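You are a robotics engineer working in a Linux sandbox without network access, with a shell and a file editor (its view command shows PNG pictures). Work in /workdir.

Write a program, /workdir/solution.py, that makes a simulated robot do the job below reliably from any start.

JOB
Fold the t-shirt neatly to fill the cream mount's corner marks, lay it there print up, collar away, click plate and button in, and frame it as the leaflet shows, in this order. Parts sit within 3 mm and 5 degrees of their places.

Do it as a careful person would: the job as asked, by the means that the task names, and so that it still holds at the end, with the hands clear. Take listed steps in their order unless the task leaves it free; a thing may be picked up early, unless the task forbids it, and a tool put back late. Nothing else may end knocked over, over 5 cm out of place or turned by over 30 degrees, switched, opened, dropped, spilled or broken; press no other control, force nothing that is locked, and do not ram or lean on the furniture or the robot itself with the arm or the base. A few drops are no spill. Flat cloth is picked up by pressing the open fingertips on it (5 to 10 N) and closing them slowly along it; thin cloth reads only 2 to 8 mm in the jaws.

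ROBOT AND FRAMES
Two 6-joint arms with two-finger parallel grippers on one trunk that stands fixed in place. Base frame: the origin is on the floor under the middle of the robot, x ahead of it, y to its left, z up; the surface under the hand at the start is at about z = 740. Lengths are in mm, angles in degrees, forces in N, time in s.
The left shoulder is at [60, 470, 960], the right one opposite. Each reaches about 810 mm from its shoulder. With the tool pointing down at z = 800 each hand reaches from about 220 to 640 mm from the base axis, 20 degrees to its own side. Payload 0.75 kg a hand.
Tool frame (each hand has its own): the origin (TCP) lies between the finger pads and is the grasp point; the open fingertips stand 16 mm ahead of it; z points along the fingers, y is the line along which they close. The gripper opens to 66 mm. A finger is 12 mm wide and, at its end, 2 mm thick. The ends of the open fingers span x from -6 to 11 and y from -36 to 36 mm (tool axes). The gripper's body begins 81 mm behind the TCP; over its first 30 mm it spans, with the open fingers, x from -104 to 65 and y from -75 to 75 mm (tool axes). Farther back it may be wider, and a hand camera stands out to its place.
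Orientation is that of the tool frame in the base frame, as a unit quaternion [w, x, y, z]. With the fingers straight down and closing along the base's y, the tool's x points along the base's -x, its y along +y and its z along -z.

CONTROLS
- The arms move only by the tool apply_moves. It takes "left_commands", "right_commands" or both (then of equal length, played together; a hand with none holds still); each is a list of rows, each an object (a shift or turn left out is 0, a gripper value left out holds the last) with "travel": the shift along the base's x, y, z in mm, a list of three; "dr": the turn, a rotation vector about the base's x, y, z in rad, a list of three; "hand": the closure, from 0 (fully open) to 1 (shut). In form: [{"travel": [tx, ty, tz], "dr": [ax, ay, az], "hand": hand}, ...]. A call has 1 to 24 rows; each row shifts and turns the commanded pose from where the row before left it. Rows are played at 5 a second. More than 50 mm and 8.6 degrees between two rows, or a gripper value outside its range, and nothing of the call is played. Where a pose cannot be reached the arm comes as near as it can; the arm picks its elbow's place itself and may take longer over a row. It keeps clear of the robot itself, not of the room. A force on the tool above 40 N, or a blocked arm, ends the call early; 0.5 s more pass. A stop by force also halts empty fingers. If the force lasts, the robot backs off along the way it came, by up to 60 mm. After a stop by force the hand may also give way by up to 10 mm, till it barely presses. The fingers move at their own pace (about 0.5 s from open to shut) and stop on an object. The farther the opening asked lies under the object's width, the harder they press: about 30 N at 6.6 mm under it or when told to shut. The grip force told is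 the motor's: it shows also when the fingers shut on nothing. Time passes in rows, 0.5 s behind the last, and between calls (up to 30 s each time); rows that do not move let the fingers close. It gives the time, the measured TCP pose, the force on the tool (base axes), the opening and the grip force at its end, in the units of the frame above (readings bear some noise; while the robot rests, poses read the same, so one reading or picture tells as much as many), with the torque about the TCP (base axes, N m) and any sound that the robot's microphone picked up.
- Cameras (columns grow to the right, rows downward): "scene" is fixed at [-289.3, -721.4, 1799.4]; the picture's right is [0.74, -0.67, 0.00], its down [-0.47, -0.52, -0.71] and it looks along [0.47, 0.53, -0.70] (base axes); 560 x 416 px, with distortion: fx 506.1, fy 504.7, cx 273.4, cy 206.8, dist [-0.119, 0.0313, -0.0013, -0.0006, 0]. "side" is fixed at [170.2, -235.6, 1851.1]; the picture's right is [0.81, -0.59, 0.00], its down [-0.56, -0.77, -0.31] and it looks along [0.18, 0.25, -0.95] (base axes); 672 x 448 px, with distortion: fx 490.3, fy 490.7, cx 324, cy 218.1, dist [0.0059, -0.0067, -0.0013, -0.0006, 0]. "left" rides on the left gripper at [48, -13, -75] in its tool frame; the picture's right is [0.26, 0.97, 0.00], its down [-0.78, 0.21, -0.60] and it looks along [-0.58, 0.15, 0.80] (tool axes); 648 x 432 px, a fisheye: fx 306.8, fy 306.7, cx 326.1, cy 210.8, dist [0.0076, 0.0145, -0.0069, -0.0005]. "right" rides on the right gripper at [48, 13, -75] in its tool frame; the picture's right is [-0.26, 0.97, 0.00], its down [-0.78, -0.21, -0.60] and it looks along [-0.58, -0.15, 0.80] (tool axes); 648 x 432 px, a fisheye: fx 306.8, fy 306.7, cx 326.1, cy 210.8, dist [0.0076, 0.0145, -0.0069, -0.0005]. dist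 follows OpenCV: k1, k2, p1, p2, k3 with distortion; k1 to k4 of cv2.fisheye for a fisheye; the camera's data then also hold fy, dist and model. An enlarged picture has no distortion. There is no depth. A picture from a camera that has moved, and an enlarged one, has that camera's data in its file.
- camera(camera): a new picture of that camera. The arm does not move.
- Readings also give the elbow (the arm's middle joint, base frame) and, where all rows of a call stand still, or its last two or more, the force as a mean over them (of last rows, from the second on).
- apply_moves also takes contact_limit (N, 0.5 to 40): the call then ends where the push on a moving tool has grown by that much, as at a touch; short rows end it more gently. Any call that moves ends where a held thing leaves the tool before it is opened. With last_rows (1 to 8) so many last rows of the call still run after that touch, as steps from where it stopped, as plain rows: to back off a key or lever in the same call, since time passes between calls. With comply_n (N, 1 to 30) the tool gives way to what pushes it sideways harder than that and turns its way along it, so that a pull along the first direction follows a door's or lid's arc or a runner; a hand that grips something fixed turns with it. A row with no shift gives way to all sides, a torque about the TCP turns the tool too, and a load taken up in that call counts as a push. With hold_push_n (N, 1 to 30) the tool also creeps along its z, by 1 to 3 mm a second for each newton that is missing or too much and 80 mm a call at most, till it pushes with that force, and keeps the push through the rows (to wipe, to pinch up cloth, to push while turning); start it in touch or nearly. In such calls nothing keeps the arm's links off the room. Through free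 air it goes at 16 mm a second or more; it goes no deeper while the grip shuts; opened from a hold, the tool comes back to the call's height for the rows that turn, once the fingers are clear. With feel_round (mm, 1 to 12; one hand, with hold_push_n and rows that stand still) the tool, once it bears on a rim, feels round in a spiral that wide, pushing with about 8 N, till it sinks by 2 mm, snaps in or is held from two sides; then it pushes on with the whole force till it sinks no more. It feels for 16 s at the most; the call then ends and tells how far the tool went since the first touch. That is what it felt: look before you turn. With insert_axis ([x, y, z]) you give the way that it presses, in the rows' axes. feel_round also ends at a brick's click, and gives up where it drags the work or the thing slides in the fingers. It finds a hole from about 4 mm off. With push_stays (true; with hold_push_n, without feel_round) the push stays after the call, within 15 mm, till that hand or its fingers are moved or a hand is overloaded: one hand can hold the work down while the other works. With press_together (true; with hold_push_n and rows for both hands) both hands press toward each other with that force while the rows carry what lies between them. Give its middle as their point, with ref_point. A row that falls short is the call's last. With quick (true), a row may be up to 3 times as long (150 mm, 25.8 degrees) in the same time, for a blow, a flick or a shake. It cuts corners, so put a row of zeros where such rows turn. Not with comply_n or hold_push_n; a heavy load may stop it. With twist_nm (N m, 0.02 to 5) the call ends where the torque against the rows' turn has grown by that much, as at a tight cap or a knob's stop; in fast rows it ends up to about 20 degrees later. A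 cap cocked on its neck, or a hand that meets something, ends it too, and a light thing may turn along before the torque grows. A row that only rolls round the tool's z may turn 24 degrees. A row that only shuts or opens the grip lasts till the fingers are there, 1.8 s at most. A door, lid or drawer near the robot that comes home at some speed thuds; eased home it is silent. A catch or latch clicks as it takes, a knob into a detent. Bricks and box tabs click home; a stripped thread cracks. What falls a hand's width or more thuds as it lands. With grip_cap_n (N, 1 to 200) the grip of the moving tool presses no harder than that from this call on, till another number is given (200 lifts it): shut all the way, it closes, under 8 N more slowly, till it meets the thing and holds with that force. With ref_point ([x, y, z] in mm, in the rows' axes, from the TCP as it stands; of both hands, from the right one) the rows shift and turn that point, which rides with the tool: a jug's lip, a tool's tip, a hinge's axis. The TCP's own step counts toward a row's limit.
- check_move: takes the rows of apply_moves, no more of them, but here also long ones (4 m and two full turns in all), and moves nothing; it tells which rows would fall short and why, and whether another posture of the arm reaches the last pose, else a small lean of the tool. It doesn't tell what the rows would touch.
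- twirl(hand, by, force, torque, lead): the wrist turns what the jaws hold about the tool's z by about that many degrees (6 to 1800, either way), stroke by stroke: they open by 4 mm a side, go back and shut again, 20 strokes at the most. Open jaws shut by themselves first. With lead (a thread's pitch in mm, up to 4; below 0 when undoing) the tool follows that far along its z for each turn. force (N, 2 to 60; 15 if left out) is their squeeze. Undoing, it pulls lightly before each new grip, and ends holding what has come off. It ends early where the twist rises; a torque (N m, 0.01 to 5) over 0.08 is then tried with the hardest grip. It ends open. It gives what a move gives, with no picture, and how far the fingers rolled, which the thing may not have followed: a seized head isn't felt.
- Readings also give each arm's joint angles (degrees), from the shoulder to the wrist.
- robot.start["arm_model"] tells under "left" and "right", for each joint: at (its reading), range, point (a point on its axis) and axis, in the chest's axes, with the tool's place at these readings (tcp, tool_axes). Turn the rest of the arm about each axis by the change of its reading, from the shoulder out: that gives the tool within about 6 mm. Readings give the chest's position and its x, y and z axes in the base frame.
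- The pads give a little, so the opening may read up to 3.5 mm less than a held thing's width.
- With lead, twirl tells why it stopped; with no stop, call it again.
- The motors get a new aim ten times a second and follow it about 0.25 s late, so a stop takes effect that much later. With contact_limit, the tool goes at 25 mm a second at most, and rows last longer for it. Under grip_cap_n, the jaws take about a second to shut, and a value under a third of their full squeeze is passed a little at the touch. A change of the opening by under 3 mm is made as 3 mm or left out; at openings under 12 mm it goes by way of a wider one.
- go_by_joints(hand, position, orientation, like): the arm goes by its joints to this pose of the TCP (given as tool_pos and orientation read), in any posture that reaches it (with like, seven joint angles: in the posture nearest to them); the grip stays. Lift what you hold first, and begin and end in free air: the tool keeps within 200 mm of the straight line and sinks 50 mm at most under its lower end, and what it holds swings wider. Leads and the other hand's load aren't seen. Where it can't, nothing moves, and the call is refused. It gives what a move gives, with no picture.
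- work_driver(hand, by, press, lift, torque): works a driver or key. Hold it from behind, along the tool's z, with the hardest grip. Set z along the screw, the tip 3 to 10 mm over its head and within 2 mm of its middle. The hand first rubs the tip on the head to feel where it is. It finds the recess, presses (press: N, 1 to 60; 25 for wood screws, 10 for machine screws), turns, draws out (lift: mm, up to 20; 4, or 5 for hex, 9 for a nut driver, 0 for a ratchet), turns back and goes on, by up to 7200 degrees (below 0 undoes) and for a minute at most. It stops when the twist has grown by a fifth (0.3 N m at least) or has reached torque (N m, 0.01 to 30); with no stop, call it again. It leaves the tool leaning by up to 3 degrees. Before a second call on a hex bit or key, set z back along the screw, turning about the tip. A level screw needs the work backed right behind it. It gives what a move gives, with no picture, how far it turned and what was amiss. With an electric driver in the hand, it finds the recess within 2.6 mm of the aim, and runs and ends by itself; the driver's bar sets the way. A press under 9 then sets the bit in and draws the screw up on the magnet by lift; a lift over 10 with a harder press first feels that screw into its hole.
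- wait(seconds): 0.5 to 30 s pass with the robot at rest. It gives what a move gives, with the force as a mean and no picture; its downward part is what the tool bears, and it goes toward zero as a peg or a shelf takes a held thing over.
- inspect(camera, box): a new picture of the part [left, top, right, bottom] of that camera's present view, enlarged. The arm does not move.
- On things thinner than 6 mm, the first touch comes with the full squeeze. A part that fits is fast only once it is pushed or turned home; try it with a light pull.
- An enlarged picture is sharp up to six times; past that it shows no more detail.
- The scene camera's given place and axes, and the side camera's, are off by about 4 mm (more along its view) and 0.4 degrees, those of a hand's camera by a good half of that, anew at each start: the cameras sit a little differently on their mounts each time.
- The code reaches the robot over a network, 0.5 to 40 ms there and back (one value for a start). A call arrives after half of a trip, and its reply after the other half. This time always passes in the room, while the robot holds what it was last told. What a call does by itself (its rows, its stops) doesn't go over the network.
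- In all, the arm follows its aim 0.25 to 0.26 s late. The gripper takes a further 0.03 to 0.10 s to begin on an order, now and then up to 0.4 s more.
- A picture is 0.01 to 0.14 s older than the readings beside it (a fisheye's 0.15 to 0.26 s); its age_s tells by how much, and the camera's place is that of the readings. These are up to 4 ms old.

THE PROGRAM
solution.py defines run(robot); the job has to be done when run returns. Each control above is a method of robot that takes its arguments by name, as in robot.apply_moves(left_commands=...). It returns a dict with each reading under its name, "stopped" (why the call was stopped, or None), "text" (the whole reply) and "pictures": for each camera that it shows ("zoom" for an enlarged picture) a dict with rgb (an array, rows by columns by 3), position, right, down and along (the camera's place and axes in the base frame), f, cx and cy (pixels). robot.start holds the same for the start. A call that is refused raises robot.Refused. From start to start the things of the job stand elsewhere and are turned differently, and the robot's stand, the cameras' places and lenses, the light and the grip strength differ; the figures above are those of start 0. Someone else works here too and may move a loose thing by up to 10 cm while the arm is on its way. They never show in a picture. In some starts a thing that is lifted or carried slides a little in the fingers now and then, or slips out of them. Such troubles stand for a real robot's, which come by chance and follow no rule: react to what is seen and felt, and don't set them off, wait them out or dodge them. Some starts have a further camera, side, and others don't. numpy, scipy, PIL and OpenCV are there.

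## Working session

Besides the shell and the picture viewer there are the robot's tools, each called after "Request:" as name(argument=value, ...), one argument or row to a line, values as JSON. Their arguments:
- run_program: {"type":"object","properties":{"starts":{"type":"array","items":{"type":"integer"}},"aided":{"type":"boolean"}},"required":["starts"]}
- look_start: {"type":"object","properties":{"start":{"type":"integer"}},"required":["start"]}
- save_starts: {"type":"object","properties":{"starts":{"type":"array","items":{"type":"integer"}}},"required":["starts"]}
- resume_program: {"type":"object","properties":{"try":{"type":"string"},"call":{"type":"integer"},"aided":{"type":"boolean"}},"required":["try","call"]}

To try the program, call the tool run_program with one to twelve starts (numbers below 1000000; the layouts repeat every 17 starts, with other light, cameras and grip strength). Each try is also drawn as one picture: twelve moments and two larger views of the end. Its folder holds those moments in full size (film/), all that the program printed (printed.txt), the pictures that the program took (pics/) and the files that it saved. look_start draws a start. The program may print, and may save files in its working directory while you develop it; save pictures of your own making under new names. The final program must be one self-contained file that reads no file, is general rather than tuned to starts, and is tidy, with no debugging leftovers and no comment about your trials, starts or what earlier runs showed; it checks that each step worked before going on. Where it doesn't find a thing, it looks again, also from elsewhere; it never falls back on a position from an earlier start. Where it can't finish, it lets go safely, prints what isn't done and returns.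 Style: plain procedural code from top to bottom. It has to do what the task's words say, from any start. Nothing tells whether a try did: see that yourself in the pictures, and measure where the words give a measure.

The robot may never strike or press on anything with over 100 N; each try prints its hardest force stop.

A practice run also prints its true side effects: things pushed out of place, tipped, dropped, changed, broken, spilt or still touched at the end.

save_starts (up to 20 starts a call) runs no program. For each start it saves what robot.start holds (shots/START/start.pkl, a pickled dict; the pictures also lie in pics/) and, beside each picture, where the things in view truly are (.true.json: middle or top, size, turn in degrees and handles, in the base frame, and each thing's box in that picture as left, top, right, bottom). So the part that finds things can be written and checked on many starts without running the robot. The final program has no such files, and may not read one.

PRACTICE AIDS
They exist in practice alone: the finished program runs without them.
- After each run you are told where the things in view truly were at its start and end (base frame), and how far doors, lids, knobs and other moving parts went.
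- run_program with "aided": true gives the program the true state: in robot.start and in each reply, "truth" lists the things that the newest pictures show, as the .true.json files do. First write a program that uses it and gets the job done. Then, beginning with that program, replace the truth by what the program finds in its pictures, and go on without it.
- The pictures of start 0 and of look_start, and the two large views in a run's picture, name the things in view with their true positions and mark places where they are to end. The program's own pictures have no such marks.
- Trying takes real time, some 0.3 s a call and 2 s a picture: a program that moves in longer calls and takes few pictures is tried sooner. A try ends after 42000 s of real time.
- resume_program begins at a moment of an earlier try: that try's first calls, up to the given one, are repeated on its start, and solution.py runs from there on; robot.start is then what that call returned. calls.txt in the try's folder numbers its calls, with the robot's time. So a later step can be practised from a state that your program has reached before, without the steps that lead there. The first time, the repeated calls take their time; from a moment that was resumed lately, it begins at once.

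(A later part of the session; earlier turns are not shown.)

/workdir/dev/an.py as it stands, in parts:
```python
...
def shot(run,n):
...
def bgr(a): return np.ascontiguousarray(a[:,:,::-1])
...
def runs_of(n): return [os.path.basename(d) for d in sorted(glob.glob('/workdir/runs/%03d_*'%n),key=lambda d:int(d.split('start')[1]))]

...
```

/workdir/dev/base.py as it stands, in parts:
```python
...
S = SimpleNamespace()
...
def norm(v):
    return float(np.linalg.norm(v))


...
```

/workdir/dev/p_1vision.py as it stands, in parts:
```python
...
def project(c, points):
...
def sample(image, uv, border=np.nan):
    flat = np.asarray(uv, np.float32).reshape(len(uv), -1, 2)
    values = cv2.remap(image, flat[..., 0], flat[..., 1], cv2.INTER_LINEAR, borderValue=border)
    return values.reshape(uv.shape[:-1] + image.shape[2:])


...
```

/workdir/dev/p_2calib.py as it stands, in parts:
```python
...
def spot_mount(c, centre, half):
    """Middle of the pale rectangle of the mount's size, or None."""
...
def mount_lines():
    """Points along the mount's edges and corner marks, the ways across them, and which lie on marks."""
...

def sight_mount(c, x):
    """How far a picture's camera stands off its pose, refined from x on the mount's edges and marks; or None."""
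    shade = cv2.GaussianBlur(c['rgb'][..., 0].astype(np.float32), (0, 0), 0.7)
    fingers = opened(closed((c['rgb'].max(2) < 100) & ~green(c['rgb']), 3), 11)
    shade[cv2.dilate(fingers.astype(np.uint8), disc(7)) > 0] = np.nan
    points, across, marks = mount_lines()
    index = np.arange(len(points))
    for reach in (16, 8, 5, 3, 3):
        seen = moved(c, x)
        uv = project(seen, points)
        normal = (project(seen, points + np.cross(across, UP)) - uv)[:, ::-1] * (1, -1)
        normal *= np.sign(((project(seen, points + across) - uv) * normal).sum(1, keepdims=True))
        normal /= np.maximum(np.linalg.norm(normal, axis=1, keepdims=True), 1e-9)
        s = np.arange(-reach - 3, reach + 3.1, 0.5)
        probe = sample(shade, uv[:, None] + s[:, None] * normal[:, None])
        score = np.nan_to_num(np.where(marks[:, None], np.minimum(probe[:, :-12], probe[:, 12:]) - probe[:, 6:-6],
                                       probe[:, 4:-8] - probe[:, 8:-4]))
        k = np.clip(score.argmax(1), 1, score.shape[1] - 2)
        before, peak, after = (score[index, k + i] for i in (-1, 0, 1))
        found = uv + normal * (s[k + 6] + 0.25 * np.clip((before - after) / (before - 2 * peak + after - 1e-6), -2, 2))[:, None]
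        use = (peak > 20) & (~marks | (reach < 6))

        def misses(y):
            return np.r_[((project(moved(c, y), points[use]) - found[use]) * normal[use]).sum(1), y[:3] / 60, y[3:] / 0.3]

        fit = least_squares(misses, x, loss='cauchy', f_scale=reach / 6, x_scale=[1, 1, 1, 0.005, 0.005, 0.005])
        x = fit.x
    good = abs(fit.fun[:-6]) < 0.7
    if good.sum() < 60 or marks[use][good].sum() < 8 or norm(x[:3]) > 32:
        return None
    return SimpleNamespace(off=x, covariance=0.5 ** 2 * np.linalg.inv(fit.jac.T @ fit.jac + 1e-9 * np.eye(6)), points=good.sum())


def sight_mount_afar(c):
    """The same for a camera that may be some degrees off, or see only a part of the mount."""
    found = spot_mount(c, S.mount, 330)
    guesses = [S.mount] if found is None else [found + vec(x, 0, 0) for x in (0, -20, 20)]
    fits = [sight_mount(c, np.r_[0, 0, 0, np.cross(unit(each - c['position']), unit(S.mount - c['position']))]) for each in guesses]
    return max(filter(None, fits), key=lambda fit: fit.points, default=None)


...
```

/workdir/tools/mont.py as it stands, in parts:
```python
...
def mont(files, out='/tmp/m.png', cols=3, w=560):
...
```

Request:
run_program(
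  starts=[403,404,405,406,407,408,409,410,411,412,413,414],
  aided=true,
)

```text
start 403: the program ran to its end; ended at 407 s after 289 calls; force stops 0; side effects: none; picture: runs/069_start403/film.png
truly, at the start (base frame, mm): yellow baby t-shirt middle [463.0, 123.0, 763.0], its own corners (two of the hem, then the upper outer ends) [[519.0, 74.0, 775.0], [367.0, 72.0, 742.0], [449.0, 218.0, 741.0], [538.0, 91.0, 767.0]], the middle of its top edge [529.0, 78.0, 742.0], 25% lying open; open box frame middle [491.0, 405.0, 764.0], turned 97.0 degrees; keepsake plate middle [543.0, -59.0, 748.0], turned 2.0 degrees; keepsake button middle [302.0, -327.0, 748.0], turned -3.0 degrees; peg holder middle [283.0, -203.0, 744.0], turned -90.0 degrees
truly, at the end (base frame, mm): yellow baby t-shirt middle [452.0, -195.0, 762.0], its own corners (two of the hem, then the upper outer ends) [[538.0, -190.0, 763.0], [536.0, -220.0, 769.0], [446.0, -219.0, 760.0], [460.0, -129.0, 761.0]], the middle of its top edge [527.0, -211.0, 766.0], 26% lying open; open box frame middle [461.0, -196.0, 764.0], turned 90.0 degrees; keepsake plate middle [341.0, -198.0, 750.0], turned -90.0 degrees; keepsake button middle [579.0, -198.0, 751.0], turned 37.0 degrees
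Done.

start 404: the program ran to its end; ended at 506 s after 352 calls; force stops 1, the hardest at 40 N; side effects: none; picture: runs/069_start404/film.png
truly, at the start (base frame, mm): yellow baby t-shirt middle [463.0, 23.0, 763.0], its own corners (two of the hem, then the upper outer ends) [[519.0, -26.0, 775.0], [367.0, -28.0, 742.0], [449.0, 118.0, 741.0], [538.0, -9.0, 767.0]], the middle of its top edge [529.0, -22.0, 742.0], 25% lying open; open box frame middle [461.0, 260.0, 764.0], turned -87.0 degrees; keepsake plate middle [362.0, -185.0, 748.0], turned -11.0 degrees; keepsake button middle [306.0, -74.0, 748.0], turned -168.0 degrees; peg holder middle [283.0, -303.0, 744.0], turned -90.0 degrees
truly, at the end (base frame, mm): yellow baby t-shirt middle [452.0, -298.0, 762.0], its own corners (two of the hem, then the upper outer ends) [[540.0, -278.0, 759.0], [531.0, -330.0, 764.0], [441.0, -361.0, 765.0], [451.0, -268.0, 758.0]], the middle of its top edge [529.0, -298.0, 758.0], 28% lying open; open box frame middle [460.0, -298.0, 764.0], turned -90.0 degrees; keepsake plate middle [341.0, -297.0, 750.0], turned -90.0 degrees; keepsake button middle [579.0, -297.0, 751.0], turned 153.0 degrees
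Done.

start 405: the program ran to its end; ended at 573 s after 379 calls; force stops 0; side effects: none; picture: runs/069_start405/film.png
truly, at the start (base frame, mm): yellow baby t-shirt middle [555.0, -116.0, 763.0], its own corners (two of the hem, then the upper outer ends) [[609.0, -166.0, 775.0], [458.0, -164.0, 742.0], [543.0, -19.0, 741.0], [629.0, -149.0, 767.0]], the middle of its top edge [620.0, -163.0, 742.0], 25% lying open; open box frame middle [553.0, 200.0, 764.0], turned -2.0 degrees; keepsake plate middle [393.0, -148.0, 748.0], turned 61.0 degrees; keepsake button middle [359.0, -270.0, 748.0], turned 39.0 degrees; peg holder middle [383.0, -403.0, 744.0], turned -90.0 degrees
truly, at the end (base frame, mm): yellow baby t-shirt middle [547.0, -405.0, 763.0], its own corners (two of the hem, then the upper outer ends) [[616.0, -409.0, 764.0], [632.0, -419.0, 759.0], [544.0, -388.0, 762.0], [573.0, -358.0, 760.0]], the middle of its top edge [634.0, -408.0, 758.0], 24% lying open; open box frame middle [561.0, -396.0, 764.0], turned -90.0 degrees; keepsake plate middle [441.0, -398.0, 750.0], turned -90.0 degrees; keepsake button middle [679.0, -398.0, 751.0], turned 13.0 degrees
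Done.

start 406: the program ran to its end; ended at 744 s after 448 calls; force stops 0; side effects: none; picture: runs/069_start406/film.png
truly, at the start (base frame, mm): yellow baby t-shirt middle [501.0, -27.0, 763.0], its own corners (two of the hem, then the upper outer ends) [[560.0, -72.0, 775.0], [409.0, -84.0, 742.0], [480.0, 68.0, 741.0], [579.0, -53.0, 767.0]], the middle of its top edge [571.0, -68.0, 742.0], 25% lying open; open box frame middle [515.0, 319.0, 764.0], turned -91.0 degrees; keepsake plate middle [286.0, -33.0, 748.0], turned -102.0 degrees; keepsake button middle [300.0, -129.0, 748.0], turned 156.0 degrees; peg holder middle [283.0, -303.0, 744.0], turned -90.0 degrees; leaflet middle [754.0, -68.0, 873.0], turned -79.0 degrees
truly, at the end (base frame, mm): yellow baby t-shirt middle [447.0, -289.0, 762.0], its own corners (two of the hem, then the upper outer ends) [[538.0, -259.0, 761.0], [521.0, -328.0, 773.0], [407.0, -383.0, 750.0], [437.0, -237.0, 764.0]], the middle of its top edge [527.0, -280.0, 760.0], 30% lying open; open box frame middle [460.0, -297.0, 764.0], turned -90.0 degrees; keepsake plate middle [341.0, -298.0, 750.0], turned -90.0 degrees; keepsake button middle [579.0, -298.0, 751.0], turned 118.0 degrees
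Done.

start 407: the program ran to its end; ended at 510 s after 354 calls; force stops 0; side effects: none; picture: runs/069_start407/film.png
truly, at the start (base frame, mm): yellow baby t-shirt middle [513.0, 73.0, 763.0], its own corners (two of the hem, then the upper outer ends) [[569.0, 24.0, 775.0], [417.0, 22.0, 742.0], [499.0, 168.0, 741.0], [588.0, 41.0, 767.0]], the middle of its top edge [579.0, 28.0, 742.0], 25% lying open; open box frame middle [556.0, 330.0, 764.0], turned 105.0 degrees; keepsake plate middle [515.0, -100.0, 748.0], turned 8.0 degrees; keepsake button middle [336.0, -375.0, 748.0], turned 160.0 degrees; peg holder middle [333.0, -253.0, 744.0], turned -90.0 degrees
truly, at the end (base frame, mm): yellow baby t-shirt middle [503.0, -248.0, 762.0], its own corners (two of the hem, then the upper outer ends) [[587.0, -230.0, 758.0], [583.0, -256.0, 759.0], [504.0, -280.0, 758.0], [515.0, -200.0, 758.0]], the middle of its top edge [580.0, -246.0, 763.0], 26% lying open; open box frame middle [511.0, -246.0, 764.0], turned 90.0 degrees; keepsake plate middle [391.0, -248.0, 750.0], turned -90.0 degrees; keepsake button middle [629.0, -248.0, 751.0], turned -165.0 degrees
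Done.

start 408: the program ran to its end; ended at 467 s after 330 calls; force stops 0; side effects: none; picture: runs/069_start408/film.png
truly, at the start (base frame, mm): yellow baby t-shirt middle [451.0, 34.0, 763.0], its own corners (two of the hem, then the upper outer ends) [[493.0, -27.0, 775.0], [345.0, 8.0, 742.0], [461.0, 130.0, 741.0], [516.0, -16.0, 767.0]], the middle of its top edge [504.0, -27.0, 742.0], 25% lying open; open box frame middle [418.0, 362.0, 764.0], turned -8.0 degrees; keepsake plate middle [308.0, -364.0, 749.0], turned -121.0 degrees; keepsake button middle [310.0, -100.0, 748.0], turned 101.0 degrees; peg holder middle [233.0, -253.0, 744.0], turned -90.0 degrees; leaflet middle [734.0, 12.0, 873.0], turned -86.0 degrees
truly, at the end (base frame, mm): yellow baby t-shirt middle [403.0, -251.0, 761.0], its own corners (two of the hem, then the upper outer ends) [[479.0, -237.0, 759.0], [476.0, -274.0, 765.0], [393.0, -256.0, 759.0], [422.0, -159.0, 752.0]], the middle of its top edge [488.0, -259.0, 763.0], 28% lying open; open box frame middle [411.0, -247.0, 764.0], turned -90.0 degrees; keepsake plate middle [291.0, -248.0, 750.0], turned -90.0 degrees; keepsake button middle [529.0, -248.0, 751.0], turned 66.0 degrees
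Done.

start 409: the program ran to its end; ended at 802 s after 649 calls; force stops 0; side effects: none; picture: runs/069_start409/film.png
truly, at the start (base frame, mm): yellow baby t-shirt middle [513.0, 73.0, 763.0], its own corners (two of the hem, then the upper outer ends) [[569.0, 24.0, 775.0], [417.0, 22.0, 742.0], [499.0, 168.0, 741.0], [588.0, 41.0, 767.0]], the middle of its top edge [579.0, 28.0, 742.0], 25% lying open; open box frame middle [546.0, 376.0, 764.0], turned -80.0 degrees; keepsake plate middle [593.0, -114.0, 748.0], turned -100.0 degrees; keepsake button middle [363.0, -365.0, 748.0], turned 170.0 degrees; peg holder middle [333.0, -253.0, 744.0], turned -90.0 degrees
truly, at the end (base frame, mm): yellow baby t-shirt middle [499.0, -251.0, 762.0], its own corners (two of the hem, then the upper outer ends) [[586.0, -254.0, 766.0], [577.0, -265.0, 760.0], [499.0, -292.0, 758.0], [499.0, -250.0, 758.0]], the middle of its top edge [581.0, -247.0, 770.0], 24% lying open; open box frame middle [510.0, -247.0, 769.0], turned -90.0 degrees; keepsake plate middle [391.0, -248.0, 750.0], turned -90.0 degrees; keepsake button middle [629.0, -248.0, 751.0], turned -108.0 degrees
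Not done: set the frame (the frame does not sit round the mount).

start 410: the program ran to its end; ended at 46 s after 35 calls; force stops 0; side effects: none; picture: runs/069_start410/film.png
truly, at the start (base frame, mm): yellow baby t-shirt middle [536.0, 29.0, 763.0], its own corners (two of the hem, then the upper outer ends) [[577.0, -32.0, 775.0], [430.0, 4.0, 742.0], [546.0, 125.0, 741.0], [601.0, -21.0, 767.0]], the middle of its top edge [589.0, -32.0, 742.0], 25% lying open; open box frame middle [466.0, 253.0, 764.0], turned -93.0 degrees; keepsake plate middle [317.0, -222.0, 748.0], turned 51.0 degrees; keepsake button middle [371.0, -127.0, 748.0], turned -29.0 degrees; peg holder middle [333.0, -352.0, 744.0], turned -90.0 degrees
truly, at the end (base frame, mm): yellow baby t-shirt middle [536.0, 29.0, 763.0], its own corners (two of the hem, then the upper outer ends) [[577.0, -32.0, 775.0], [430.0, 4.0, 742.0], [546.0, 125.0, 741.0], [601.0, -21.0, 767.0]], the middle of its top edge [589.0, -32.0, 742.0], 25% lying open; open box frame middle [466.0, 253.0, 764.0], turned -93.0 degrees; keepsake plate middle [317.0, -222.0, 748.0], turned 51.0 degrees; keepsake button middle [371.0, -127.0, 748.0], turned -29.0 degrees
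Not done: fold the shirt, lay it on the mount, click the plate in, click the button in, set the frame (the left hand could not be calibrated on the mount).

start 411: the program ran to its end; ended at 569 s after 394 calls; force stops 1, the hardest at 42 N; side effects: none; picture: runs/069_start411/film.png
truly, at the start (base frame, mm): yellow baby t-shirt middle [463.0, 123.0, 763.0], its own corners (two of the hem, then the upper outer ends) [[519.0, 74.0, 775.0], [367.0, 72.0, 742.0], [449.0, 218.0, 741.0], [538.0, 91.0, 767.0]], the middle of its top edge [529.0, 78.0, 742.0], 25% lying open; open box frame middle [541.0, 405.0, 764.0], turned -4.0 degrees; keepsake plate middle [396.0, -79.0, 749.0], turned 90.0 degrees; keepsake button middle [275.0, -337.0, 748.0], turned -88.0 degrees; peg holder middle [283.0, -203.0, 744.0], turned -90.0 degrees
truly, at the end (base frame, mm): yellow baby t-shirt middle [456.0, -200.0, 763.0], its own corners (two of the hem, then the upper outer ends) [[540.0, -176.0, 759.0], [528.0, -224.0, 758.0], [466.0, -234.0, 758.0], [473.0, -165.0, 764.0]], the middle of its top edge [536.0, -206.0, 762.0], 26% lying open; open box frame middle [461.0, -199.0, 764.0], turned -90.0 degrees; keepsake plate middle [341.0, -198.0, 750.0], turned -90.0 degrees; keepsake button middle [579.0, -198.0, 751.0], turned -34.0 degrees
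Done.

start 412: the program ran to its end; ended at 771 s after 543 calls; force stops 0; side effects: none; picture: runs/069_start412/film.png
truly, at the start (base frame, mm): yellow baby t-shirt middle [513.0, -127.0, 763.0], its own corners (two of the hem, then the upper outer ends) [[569.0, -176.0, 775.0], [417.0, -178.0, 742.0], [499.0, -32.0, 741.0], [588.0, -159.0, 767.0]], the middle of its top edge [579.0, -172.0, 742.0], 25% lying open; open box frame middle [529.0, 120.0, 764.0], turned 92.0 degrees; keepsake plate middle [473.0, -260.0, 748.0], turned -100.0 degrees; keepsake button middle [317.0, -188.0, 748.0], turned -140.0 degrees; peg holder middle [333.0, -453.0, 744.0], turned -90.0 degrees
truly, at the end (base frame, mm): yellow baby t-shirt middle [501.0, -443.0, 763.0], its own corners (two of the hem, then the upper outer ends) [[590.0, -428.0, 758.0], [583.0, -458.0, 760.0], [505.0, -488.0, 760.0], [517.0, -421.0, 758.0]], the middle of its top edge [581.0, -440.0, 762.0], 24% lying open; open box frame middle [511.0, -446.0, 764.0], turned 90.0 degrees; keepsake plate middle [391.0, -448.0, 750.0], turned -90.0 degrees; keepsake button middle [629.0, -448.0, 751.0], turned 173.0 degrees; peg holder middle [333.0, -453.0, 744.0], turned -90.0 degrees
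Done.

start 413: the program ran to its end; ended at 839 s after 665 calls; force stops 0; side effects: none; picture: runs/069_start413/film.png
truly, at the start (base frame, mm): yellow baby t-shirt middle [470.0, -33.0, 763.0], its own corners (two of the hem, then the upper outer ends) [[535.0, -68.0, 774.0], [391.0, -110.0, 752.0], [435.0, 62.0, 741.0], [553.0, -45.0, 767.0]], the middle of its top edge [545.0, -64.0, 742.0], 26% lying open; open box frame middle [450.0, 295.0, 764.0], turned 5.0 degrees; keepsake plate middle [409.0, -146.0, 747.0], turned -103.0 degrees; keepsake button middle [318.0, -327.0, 748.0], turned 86.0 degrees; peg holder middle [283.0, -302.0, 744.0], turned -90.0 degrees; leaflet middle [706.0, 1.0, 873.0], turned -92.0 degrees
truly, at the end (base frame, mm): yellow baby t-shirt middle [451.0, -293.0, 762.0], its own corners (two of the hem, then the upper outer ends) [[527.0, -273.0, 760.0], [527.0, -300.0, 759.0], [449.0, -320.0, 758.0], [454.0, -250.0, 758.0]], the middle of its top edge [536.0, -290.0, 762.0], 24% lying open; open box frame middle [459.0, -297.0, 764.0], turned -90.0 degrees; keepsake plate middle [341.0, -297.0, 750.0], turned -90.0 degrees; keepsake button middle [579.0, -297.0, 751.0], turned -91.0 degrees
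Done.

start 414: the program ran to its end; ended at 60 s after 42 calls; force stops 0; side effects: none; picture: runs/069_start414/film.png
truly, at the start (base frame, mm): yellow baby t-shirt middle [481.0, -26.0, 763.0], its own corners (two of the hem, then the upper outer ends) [[542.0, -67.0, 775.0], [392.0, -89.0, 742.0], [454.0, 67.0, 741.0], [559.0, -48.0, 767.0]], the middle of its top edge [552.0, -63.0, 742.0], 25% lying open; open box frame middle [407.0, 307.0, 764.0], turned 6.0 degrees; keepsake plate middle [336.0, -92.0, 748.0], turned -62.0 degrees; keepsake button middle [340.0, -168.0, 748.0], turned 50.0 degrees; peg holder middle [283.0, -302.0, 744.0], turned -90.0 degrees
truly, at the end (base frame, mm): yellow baby t-shirt middle [481.0, -26.0, 763.0], its own corners (two of the hem, then the upper outer ends) [[542.0, -67.0, 775.0], [392.0, -89.0, 742.0], [454.0, 67.0, 741.0], [559.0, -48.0, 767.0]], the middle of its top edge [552.0, -63.0, 742.0], 25% lying open; open box frame middle [343.0, 296.0, 764.0], turned 5.0 degrees; keepsake plate middle [336.0, -92.0, 748.0], turned -62.0 degrees; keepsake button middle [340.0, -168.0, 748.0], turned 50.0 degrees
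Not done: fold the shirt, lay it on the mount, click the plate in, click the button in, set the frame (the frame was not found).
```

```bash
cd /workdir && tools/pk 069 && W=230 tools/l 69 410 | tail -42
```

```text
== 069_start410
#1 {left: 14, right: 14} real 4.4/4 t=3.4 | l [167, 641, 1041] e[-2.5, 0.8, 0.5] F[-1, -6, -5] g66.0 | r [168, -641, 1039] e[-1.8, -1.2, -1.1] F[-1, 6, -5] g66.0
#2 camera {camera: side} real 1.2/6
#3 inspect side real 0.7/6
#4 inspect scene real 0.7/7
#5 {right: 10} real 3.6/11 t=6.3 | r [355, -350, 920] e[1.5, 1.8, 0.3] F[-8, -4, -1] g66.0
#6 wait {seconds: 0.5} real 1.6/13 t=7.3 | l [167, 642, 1041] e[-2.5, 1.6, 0.7] F[0, -5, -3] g66.0 | r [356, -350, 920] e[1.7, 1.9, 0.4] F[-7, -3, -2] g66.0
#7 camera {camera: right} real 1.4/14
#8 {right: 11} real 3.6/18 t=10.2 | r [485, -464, 930] e[0.9, -1.9, -0.4] F[-12, 1, -2] g66.0
#9 wait {seconds: 0.5} real 1.1/19 t=11.2 | l [168, 642, 1041] e[-2.4, 2.0, 1.0] F[-1, -3, -2] g66.0 | r [485, -464, 930] e[1.4, -2.1, -0.3] F[-7, 0, -1] g66.0
#10 camera {camera: right} real 1.0/20
#11 {right: 20} real 5.5/25 t=15.8 | r [417, -149, 960] e[-2.6, 2.8, 0.3] F[-11, -10, -3] g66.0
#12 wait {seconds: 0.5} real 1.4/27 t=16.8 | l [168, 642, 1041] e[-2.1, 2.3, 1.4] F[1, -3, -2] g66.0 | r [418, -149, 960] e[-2.5, 2.9, 0.4] F[-10, -10, -3] g66.0
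#13 camera {camera: right} real 1.0/28
#14 {right: 13} real 4.1/32 t=20.0 | r [172, -641, 1040] e[2.3, -1.3, 0.0] F[-3, 4, -5] g66.0
#15 {left: 20} real 6.2/38 t=24.6 | l [371, -54, 989] e[1.2, -2.1, -1.1] F[-10, 17, -5] g66.0
#16 wait {seconds: 0.5} real 1.6/40 t=25.6 | l [371, -54, 989] e[1.3, -2.2, -1.0] F[-10, 17, -4] g66.0 | r [173, -643, 1041] e[2.6, -3.1, 1.3] F[-1, 4, -3] g66.0
#17 camera {camera: left} real 1.1/41
#18 {left: 5} real 2.3/43 t=27.2 | l [471, -39, 930] e[0.7, 2.9, -0.2] F[-13, 15, -4] g66.0
#19 wait {seconds: 0.5} real 1.1/45 t=28.2 | l [471, -39, 930] e[0.9, 2.8, -0.2] F[-13, 15, -3] g66.0 | r [173, -643, 1042] e[2.8, -3.4, 1.6] F[1, 4, -3] g66.0
#20 camera {camera: left} real 1.2/46
#21 {left: 7} real 2.9/49 t=30.2 | l [326, -113, 910] e[-3.6, -1.1, -9.9] F[7, -14, 2] g66.0
#22 wait {seconds: 0.5} real 1.6/50 t=31.2 | l [326, -113, 910] e[-3.7, -1.1, -10.0] F[6, -15, 2] g66.0 | r [173, -643, 1042] e[2.7, -3.4, 1.6] F[0, 4, -2] g66.0
#23 camera {camera: left} real 1.1/52
#24 {left: 6} real 3.0/55 t=33.3 | l [374, -51, 1065] e[4.2, 0.9, 5.1] F[11, -20, 8] g66.0
#25 wait {seconds: 0.5} real 1.3/56 t=34.3 | l [374, -51, 1065] e[4.2, 1.0, 5.2] F[6, -11, 3] g66.0 | r [173, -644, 1042] e[2.7, -3.7, 1.8] F[0, 3, -1] g66.0
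#26 camera {camera: left} real 1.2/57
#27 {left: 5} real 3.6/61 t=35.9 | l [470, -41, 1002] e[0.2, 0.6, 2.5] F[1, -2, 4] g66.0
#28 wait {seconds: 0.5} real 1.9/63 t=36.9 | l [470, -41, 1002] e[0.3, 0.6, 2.2] F[0, -1, 4] g66.0 | r [173, -644, 1042] e[2.8, -3.8, 2.0] F[0, 3, -1] g66.0
#29 camera {camera: left} real 1.0/64
#30 {left: 7} real 2.5/66 t=38.9 | l [329, -114, 987] e[-1.4, -2.1, -3.0] F[10, -22, 5] g66.0
#31 wait {seconds: 0.5} real 1.1/68 t=39.9 | l [328, -114, 987] e[-1.9, -2.2, -3.1] F[11, -22, 4] g66.0 | r [173, -644, 1042] e[2.9, -4.1, 2.2] F[0, 2, 0] g66.0
#32 camera {camera: left} real 1.1/69
#33 {left: 3} real 1.7/70 t=41.1 | l [332, -111, 990] e[1.9, 0.5, 0.4] F[11, -22, 6] g66.0
#34 {right: 3} real 1.7/72 t=42.2 | r [172, -642, 1042] e[1.5, -2.0, 2.3] F[2, 1, -2] g66.0
#35 {left: 18, right: 18} real 4.9/77 t=46.4 | l [169, 638, 1045] e[-1.3, -2.0, 5.2] F[-2, -4, -4] g66.0 | r [168, -638, 1037] e[-2.2, 2.4, -3.5] F[2, -4, 4] g66.0
FINISHED
Not done: fold the shirt, lay it on the mount, click the plate in, click the button in, set the frame (the left hand could not be calibrated on the mount).
```

View /tmp/m.png

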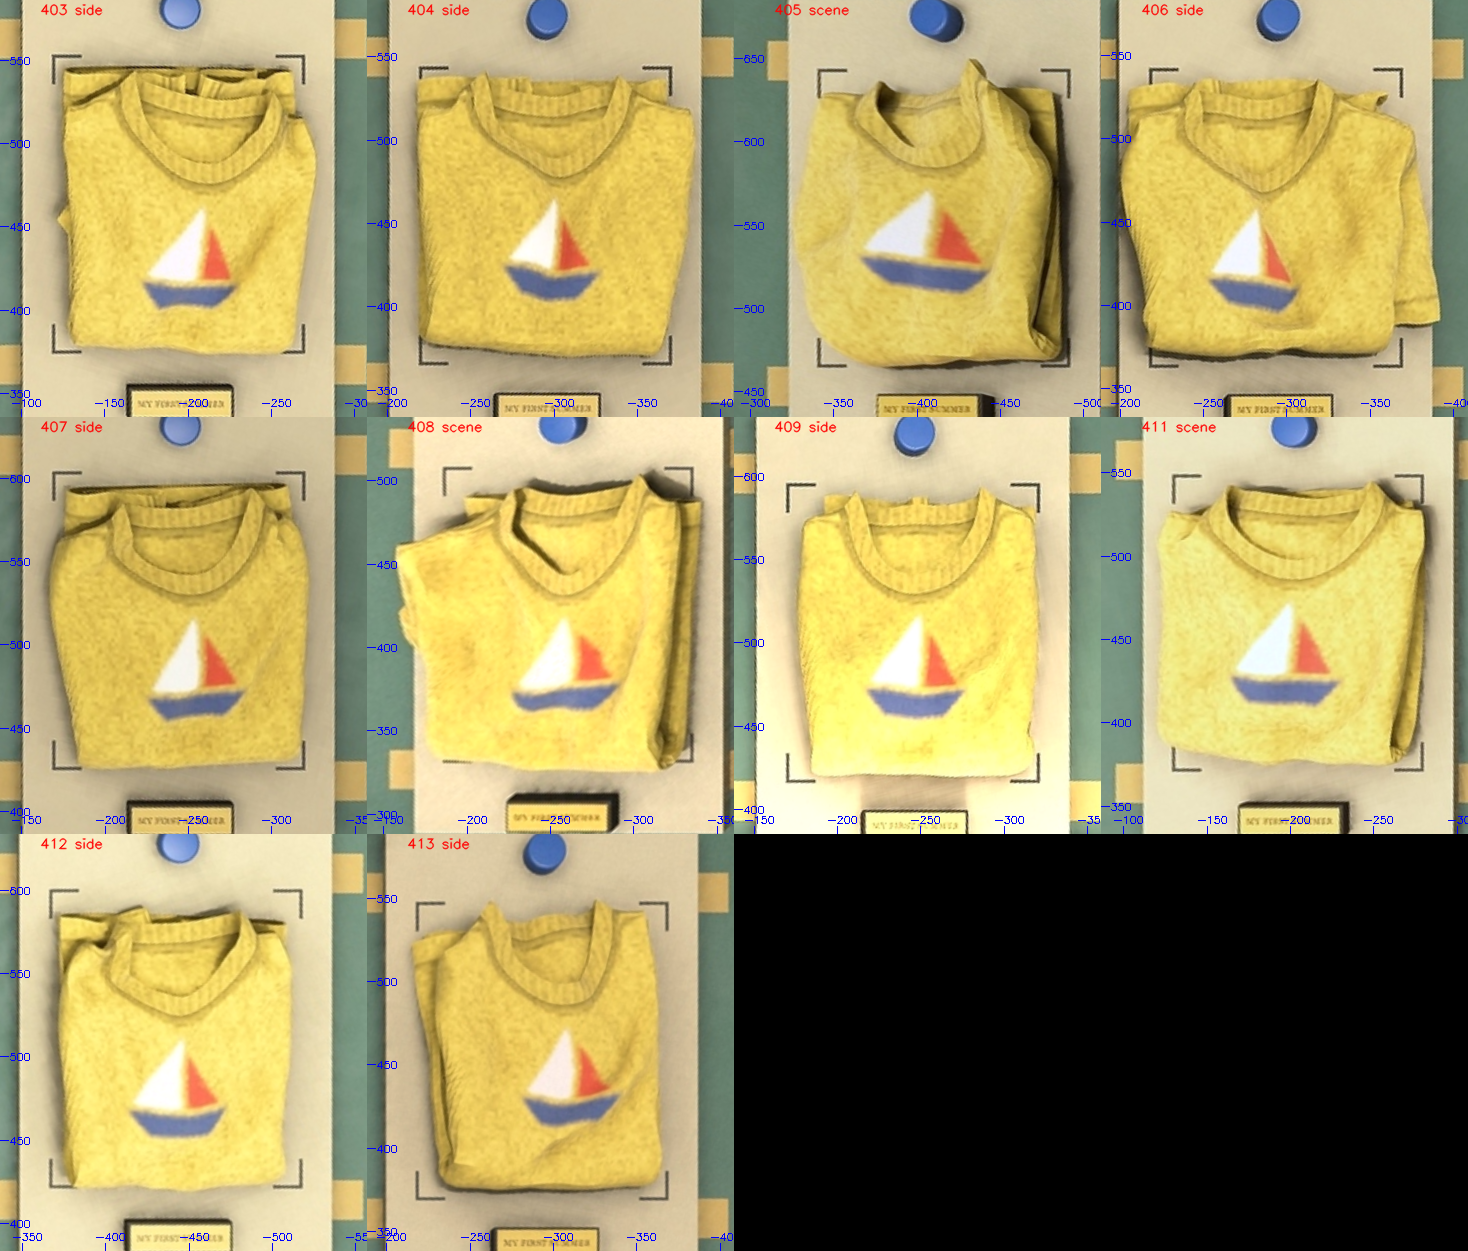

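```bash
cd /workdir && cat > /tmp/a.py <<'EOF'
exec(open('/workdir/dev/an.py').read())
run='069_start410'; ims=[]
for n in (7,10,13,17,20,23,26,29,32):
    c=shot(run,n); im=bgr(c['rgb']).copy()
    pts,_,mk=mount_lines()
    for u in project(c,pts): cv2.circle(im,(int(u[0]),int(u[1])),1,(0,0,255),-1)
    f=spot_mount(c,S.mount,330); s=sight_mount_afar(c)
    print(n,S.mount,f,s and (s.off[:3],np.degrees(s.off[3:]),s.points))
    ims.append(im)
mont(ims,cols=3,w=560)
EOF
python3 /tmp/a.py
```

```text
7 [ 504. -352.  749.] [ 490. -350.  749.] (array([-7.5, -4.6, -2.8]), array([-3.5, -3. ,  5.4]), np.int64(110))
10 [ 504. -352.  749.] None (array([-3.2, -0.6,  3. ]), array([-4.5, -1.4,  4.8]), np.int64(95))
13 [ 504. -352.  749.] [ 470. -338.  749.] (array([-15.4,   2.3,  -5.6]), array([-2.7, -4.5,  3.9]), np.int64(102))
17 [ 504. -352.  749.] [ 522. -362.  749.] None
20 [ 504. -352.  749.] [ 530. -370.  749.] None
23 [ 504. -352.  749.] [ 518. -362.  749.] None
26 [ 504. -352.  749.] [ 526. -350.  749.] None
29 [ 504. -352.  749.] None None
32 [ 504. -352.  749.] [ 514. -362.  749.] None
```

View /tmp/m.png

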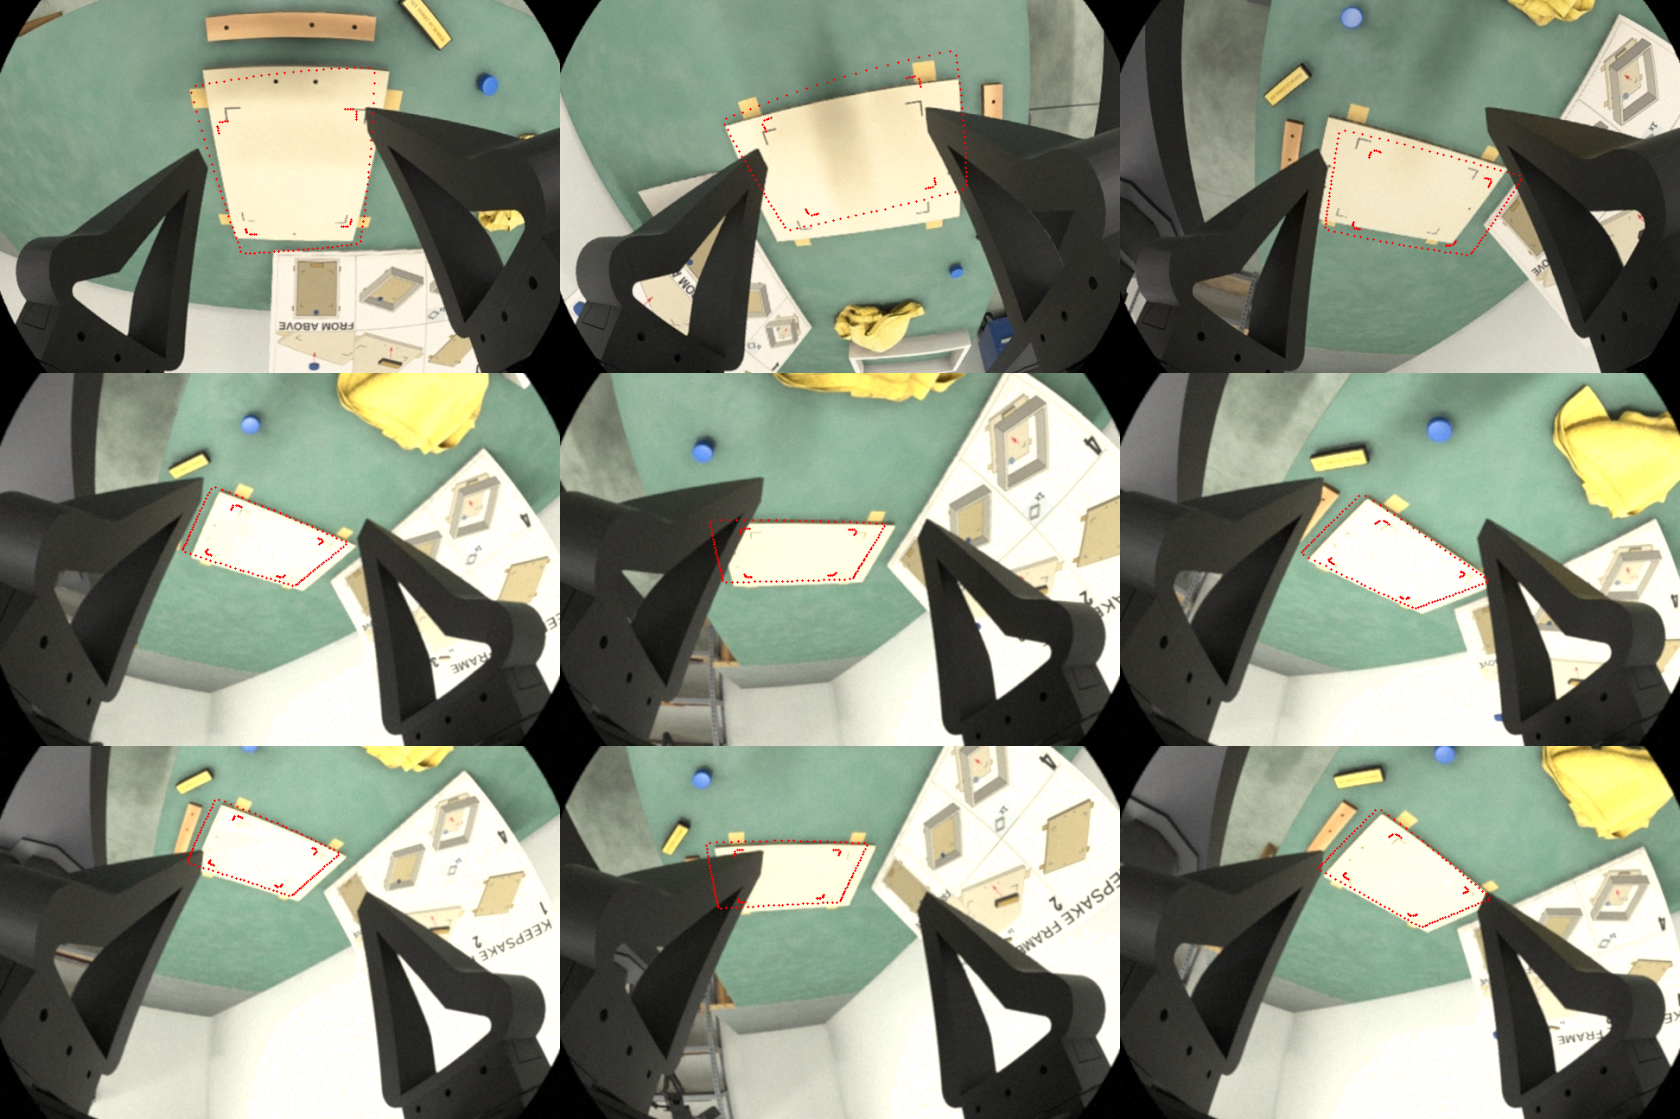

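```bash
cd /workdir && cat > /tmp/a.py <<'EOF'
exec(open('/workdir/dev/an.py').read())
import inspect as I
src=open('/workdir/dev/p_2calib.py').read()
a=src.index('def sight_mount(c, x)'); b=src.index('def sight_mount_afar')
base=src[a:b].replace("    if good.sum() < 60 or","    LOG.append((int(good.sum()), int(marks[use][good].sum()), round(norm(x[:3]),1), x[:3].round(1)))\n    if good.sum() < 60 or")
run='069_start410'
for label,s in (('red',base),('blue marks',base.replace("shade = cv2.GaussianBlur(c['rgb'][..., 0].astype(np.float32), (0, 0), 0.7)","shade = cv2.GaussianBlur(c['rgb'][..., ::2].astype(np.float32), (0, 0), 0.7)").replace("probe = sample(shade, uv[:, None] + s[:, None] * normal[:, None])","probe = sample(shade, uv[:, None] + s[:, None] * normal[:, None], (np.nan, np.nan))[index, :, 1 * marks]").replace("use = (peak > 20) &","use = (peak > 20 - 12 * marks) &"))):
    exec(s); print(label)
    for n in (7,10,13,17,20,23,26,29,32):
        c=shot(run,n); LOG=[]; sight_mount_afar(c); print(n,LOG)
ims=[]
for n in (17,20,23):
    c=shot(run,n); u=project(c,S.mount).astype(int); im=c['rgb'][u[1]-70:u[1]+70,u[0]-120:u[0]+120]
    ims+= [cv2.resize(cv2.cvtColor(np.clip((im[...,k].astype(int)-170)*3,0,255).astype(np.uint8),cv2.COLOR_GRAY2BGR),None,fx=3,fy=3) for k in (0,2)]
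mont(ims,cols=2,w=720)
EOF
python3 /tmp/a.py
```

```text
red
7 [(110, 26, 9.3, array([-7.5, -4.6, -2.8])), (110, 26, 9.3, array([-7.5, -4.6, -2.8])), (110, 26, 9.3, array([-7.6, -4.7, -2.8]))]
10 [(95, 30, 4.4, array([-3.2, -0.6,  3. ]))]
13 [(102, 30, 16.5, array([-15.4,   2.3,  -5.6])), (47, 0, 82.2, array([ 65. ,  12.2, -48.9])), (102, 30, 16.6, array([-15.4,   2.3,  -5.6]))]
17 [(93, 1, 5.5, array([ 0. , -5.4,  1.2])), (93, 1, 5.5, array([-0. , -5.4,  1.2])), (93, 1, 5.6, array([-0.1, -5.5,  1.2]))]
20 [(76, 4, 6.2, array([-2.5, -4.6,  3.3])), (76, 4, 6.5, array([-3. , -4.7,  3.4])), (75, 3, 6.0, array([-2.2, -4.6,  3.1]))]
23 [(85, 0, 5.2, array([ 1.5, -4.8,  1.2])), (85, 0, 5.1, array([ 1.5, -4.8,  1.2])), (85, 0, 5.1, array([ 1.6, -4.7,  1.4]))]
26 [(82, 0, 6.1, array([-0.5, -6. , -0.4])), (82, 0, 6.1, array([-0.6, -6. , -0.5])), (82, 0, 6.0, array([-0.4, -5.9, -0.3]))]
29 [(68, 0, 6.2, array([-3.4, -4.9,  1.7]))]
32 [(86, 3, 3.8, array([ 0.7, -3.7, -0.3])), (86, 3, 3.8, array([ 0.7, -3.7, -0.2])), (86, 3, 3.8, array([ 0.7, -3.7, -0.2]))]
blue marks
7 [(111, 27, 9.3, array([-7.6, -4.5, -2.8])), (111, 27, 9.2, array([-7.6, -4.5, -2.8])), (111, 27, 9.3, array([-7.6, -4.5, -2.8]))]
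10 [(95, 30, 4.5, array([-3.2, -0.5,  3.1]))]
13 [(104, 32, 16.7, array([-15.5,   2.3,  -5.7])), (48, 0, 81.9, array([ 64.6,  12.3, -48.8])), (104, 32, 16.7, array([-15.5,   2.3,  -5.7]))]
17 [(105, 13, 5.3, array([-0.2, -5.1,  1.3])), (105, 13, 5.2, array([-0.1, -5. ,  1.2])), (105, 13, 5.2, array([-0.2, -5.1,  1.4]))]
20 [(89, 17, 5.7, array([-1.9, -4.2,  3.4])), (89, 17, 5.8, array([-1.8, -4.2,  3.5])), (89, 17, 5.8, array([-1.8, -4.2,  3.6]))]
23 [(96, 11, 4.9, array([ 1.4, -4.6,  1.3])), (96, 11, 4.9, array([ 1.4, -4.5,  1.3])), (96, 11, 4.9, array([ 1.5, -4.5,  1.5]))]
26 [(92, 10, 5.4, array([ 0.5, -5.3,  0.8])), (92, 10, 5.4, array([ 0.6, -5.3,  0.9])), (92, 10, 5.4, array([ 0.4, -5.3,  0.8]))]
29 [(75, 7, 5.3, array([-1.4, -4.4,  2.6]))]
32 [(102, 19, 3.3, array([ 0.9, -3.2,  0.4])), (102, 19, 3.3, array([ 0.9, -3.2,  0.5])), (102, 19, 3.3, array([ 0.9, -3.2,  0.5]))]
```

View /tmp/m.png

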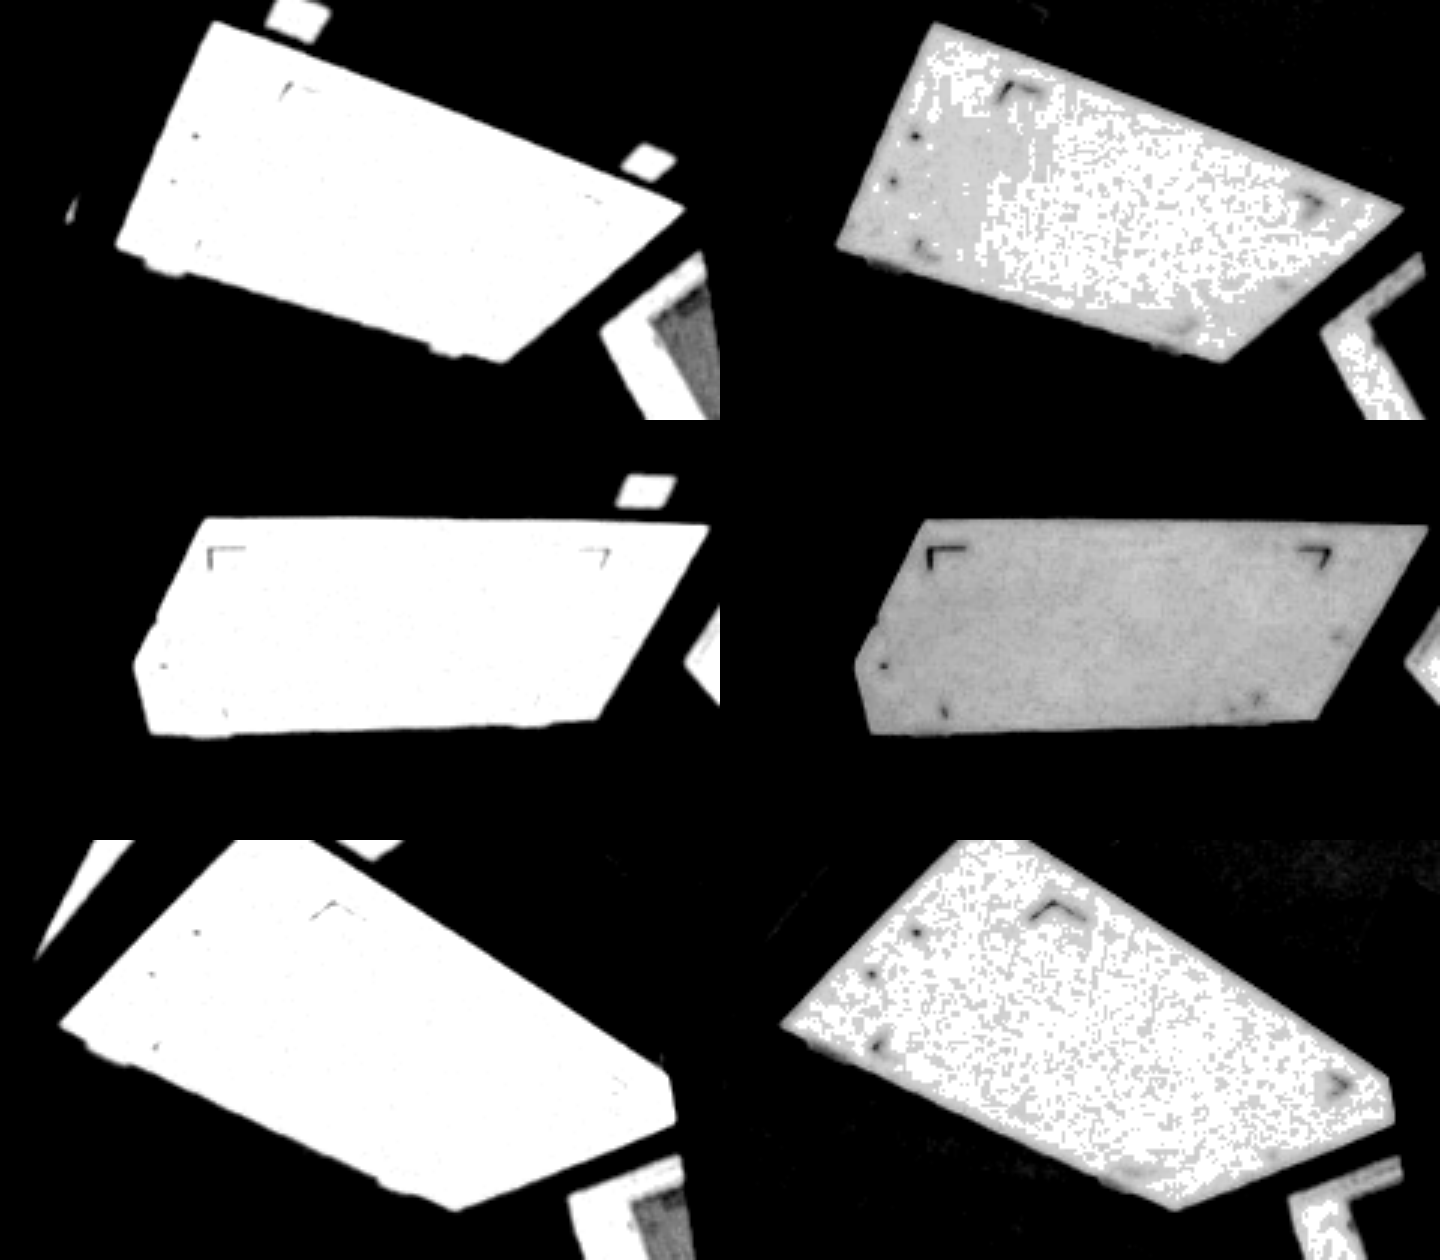

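```bash
cd /workdir && cat > /tmp/a.py <<'EOF'
exec(open('/workdir/dev/an.py').read())
src=open('/workdir/dev/p_2calib.py').read()
a=src.index('def sight_mount(c, x)'); b=src.index('def sight_mount_afar')
exec(src[a:b].replace("    if good.sum() < 60 or","    LOG.append((int(good.sum()), int(marks[use][good].sum()), round(norm(x[:3]),1), x[:3].round(1)))\n    if good.sum() < 60 or"))
wrong=[]; few=[]; tot=0
for r in (60,62,63,65,69):
  for run in runs_of(r):
    ns=[int(l.split()[0][1:]) for l in open(f'runs/{run}/log.txt').readlines()[:34] if l.startswith('#') and (' camera {camera: left' in l or ' camera {camera: right' in l)]
    for n in ns:
        c=shot(run,n)
        if any(S.arm_error['left']): continue
        LOG=[]; sight_mount_afar(c); tot+=1
        best=max(LOG,key=lambda l:l[0])
        if best[1]<12 or best[0]<70: few.append((run[4:],n,c['_name'],best[:3]))
        wrong+=[l[:3] for l in LOG if norm(l[3]-best[3])>5]
print(tot); print('wrong',sorted(wrong,reverse=True)[:15]); 
for f in few: print(f)
EOF
time python3 /tmp/a.py; W=200 tools/l 69 414 | tail -22
```

```text
0
wrong []
#23 {left: 16} real 4.9/58 t=35.1 | l [172, 641, 1042] e[1.6, 0.9, 2.1] F[-2, -4, -4] g65.9
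#24 camera {camera: scene} real 0.7/58
#25 inspect scene real 0.9/59
#26 {left: 17} real 5.8/65 t=39.4 | l [512, 320, 801] e[-0.6, 2.4, 0.3] F[2, 0, 4] g44.1
#27 inspect scene real 0.7/66
#28 {left: 8} real 3.8/70 t=42.2 | l [511, 318, 763] e[-1.0, 0.8, -2.8] F[-3, 2, 2] g0.0
#29 {left: 6} real 3.4/73 t=44.3 | l [514, 317, 795] e[1.3, -0.6, -1.0] F[1, 0, -6] g26.0
#30 {left: 17} real 5.5/79 t=48.3 | l [170, 641, 1043] e[0.2, 1.1, 2.6] F[-2, -4, -5] g26.0
#31 camera {camera: scene} real 1.0/80
#32 inspect scene real 0.9/81
#33 {left: 17} real 5.5/86 t=52.7 | l [443, 305, 800] e[-1.6, 0.5, -1.2] F[0, 0, 2] g43.0
#34 inspect scene real 0.6/87
#35 camera {camera: scene} real 0.8/88
#36 inspect scene real 1.0/89
#37 inspect scene real 0.7/90
#38 camera {camera: scene} real 0.9/91
#39 inspect scene real 1.4/93
#40 {left: 3} real 2.3/95 t=55.0 | l [445, 304, 801] e[0.3, -0.2, -0.2] F[-9, 2, 1] g55.4
#41 {right: 3} real 1.5/96 t=56.1 | r [172, -653, 1043] e[0.6, -1.5, 0.5] F[0, -1, 4] g65.9
#42 {left: 17, right: 17} real 7.3/104 t=60.3 | l [171, 639, 1041] e[0.5, -0.7, 0.5] F[-1, -5, -5] g55.4 | r [170, -637, 1035] e[-0.3, 3.2, -5.5] F[2, -6, 4] g65.9
FINISHED
Not done: fold the shirt, lay it on the mount, click the plate in, click the button in, set the frame (the frame was not found).
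real	0m0.708s
user	0m0.772s
sys	0m0.100s
```

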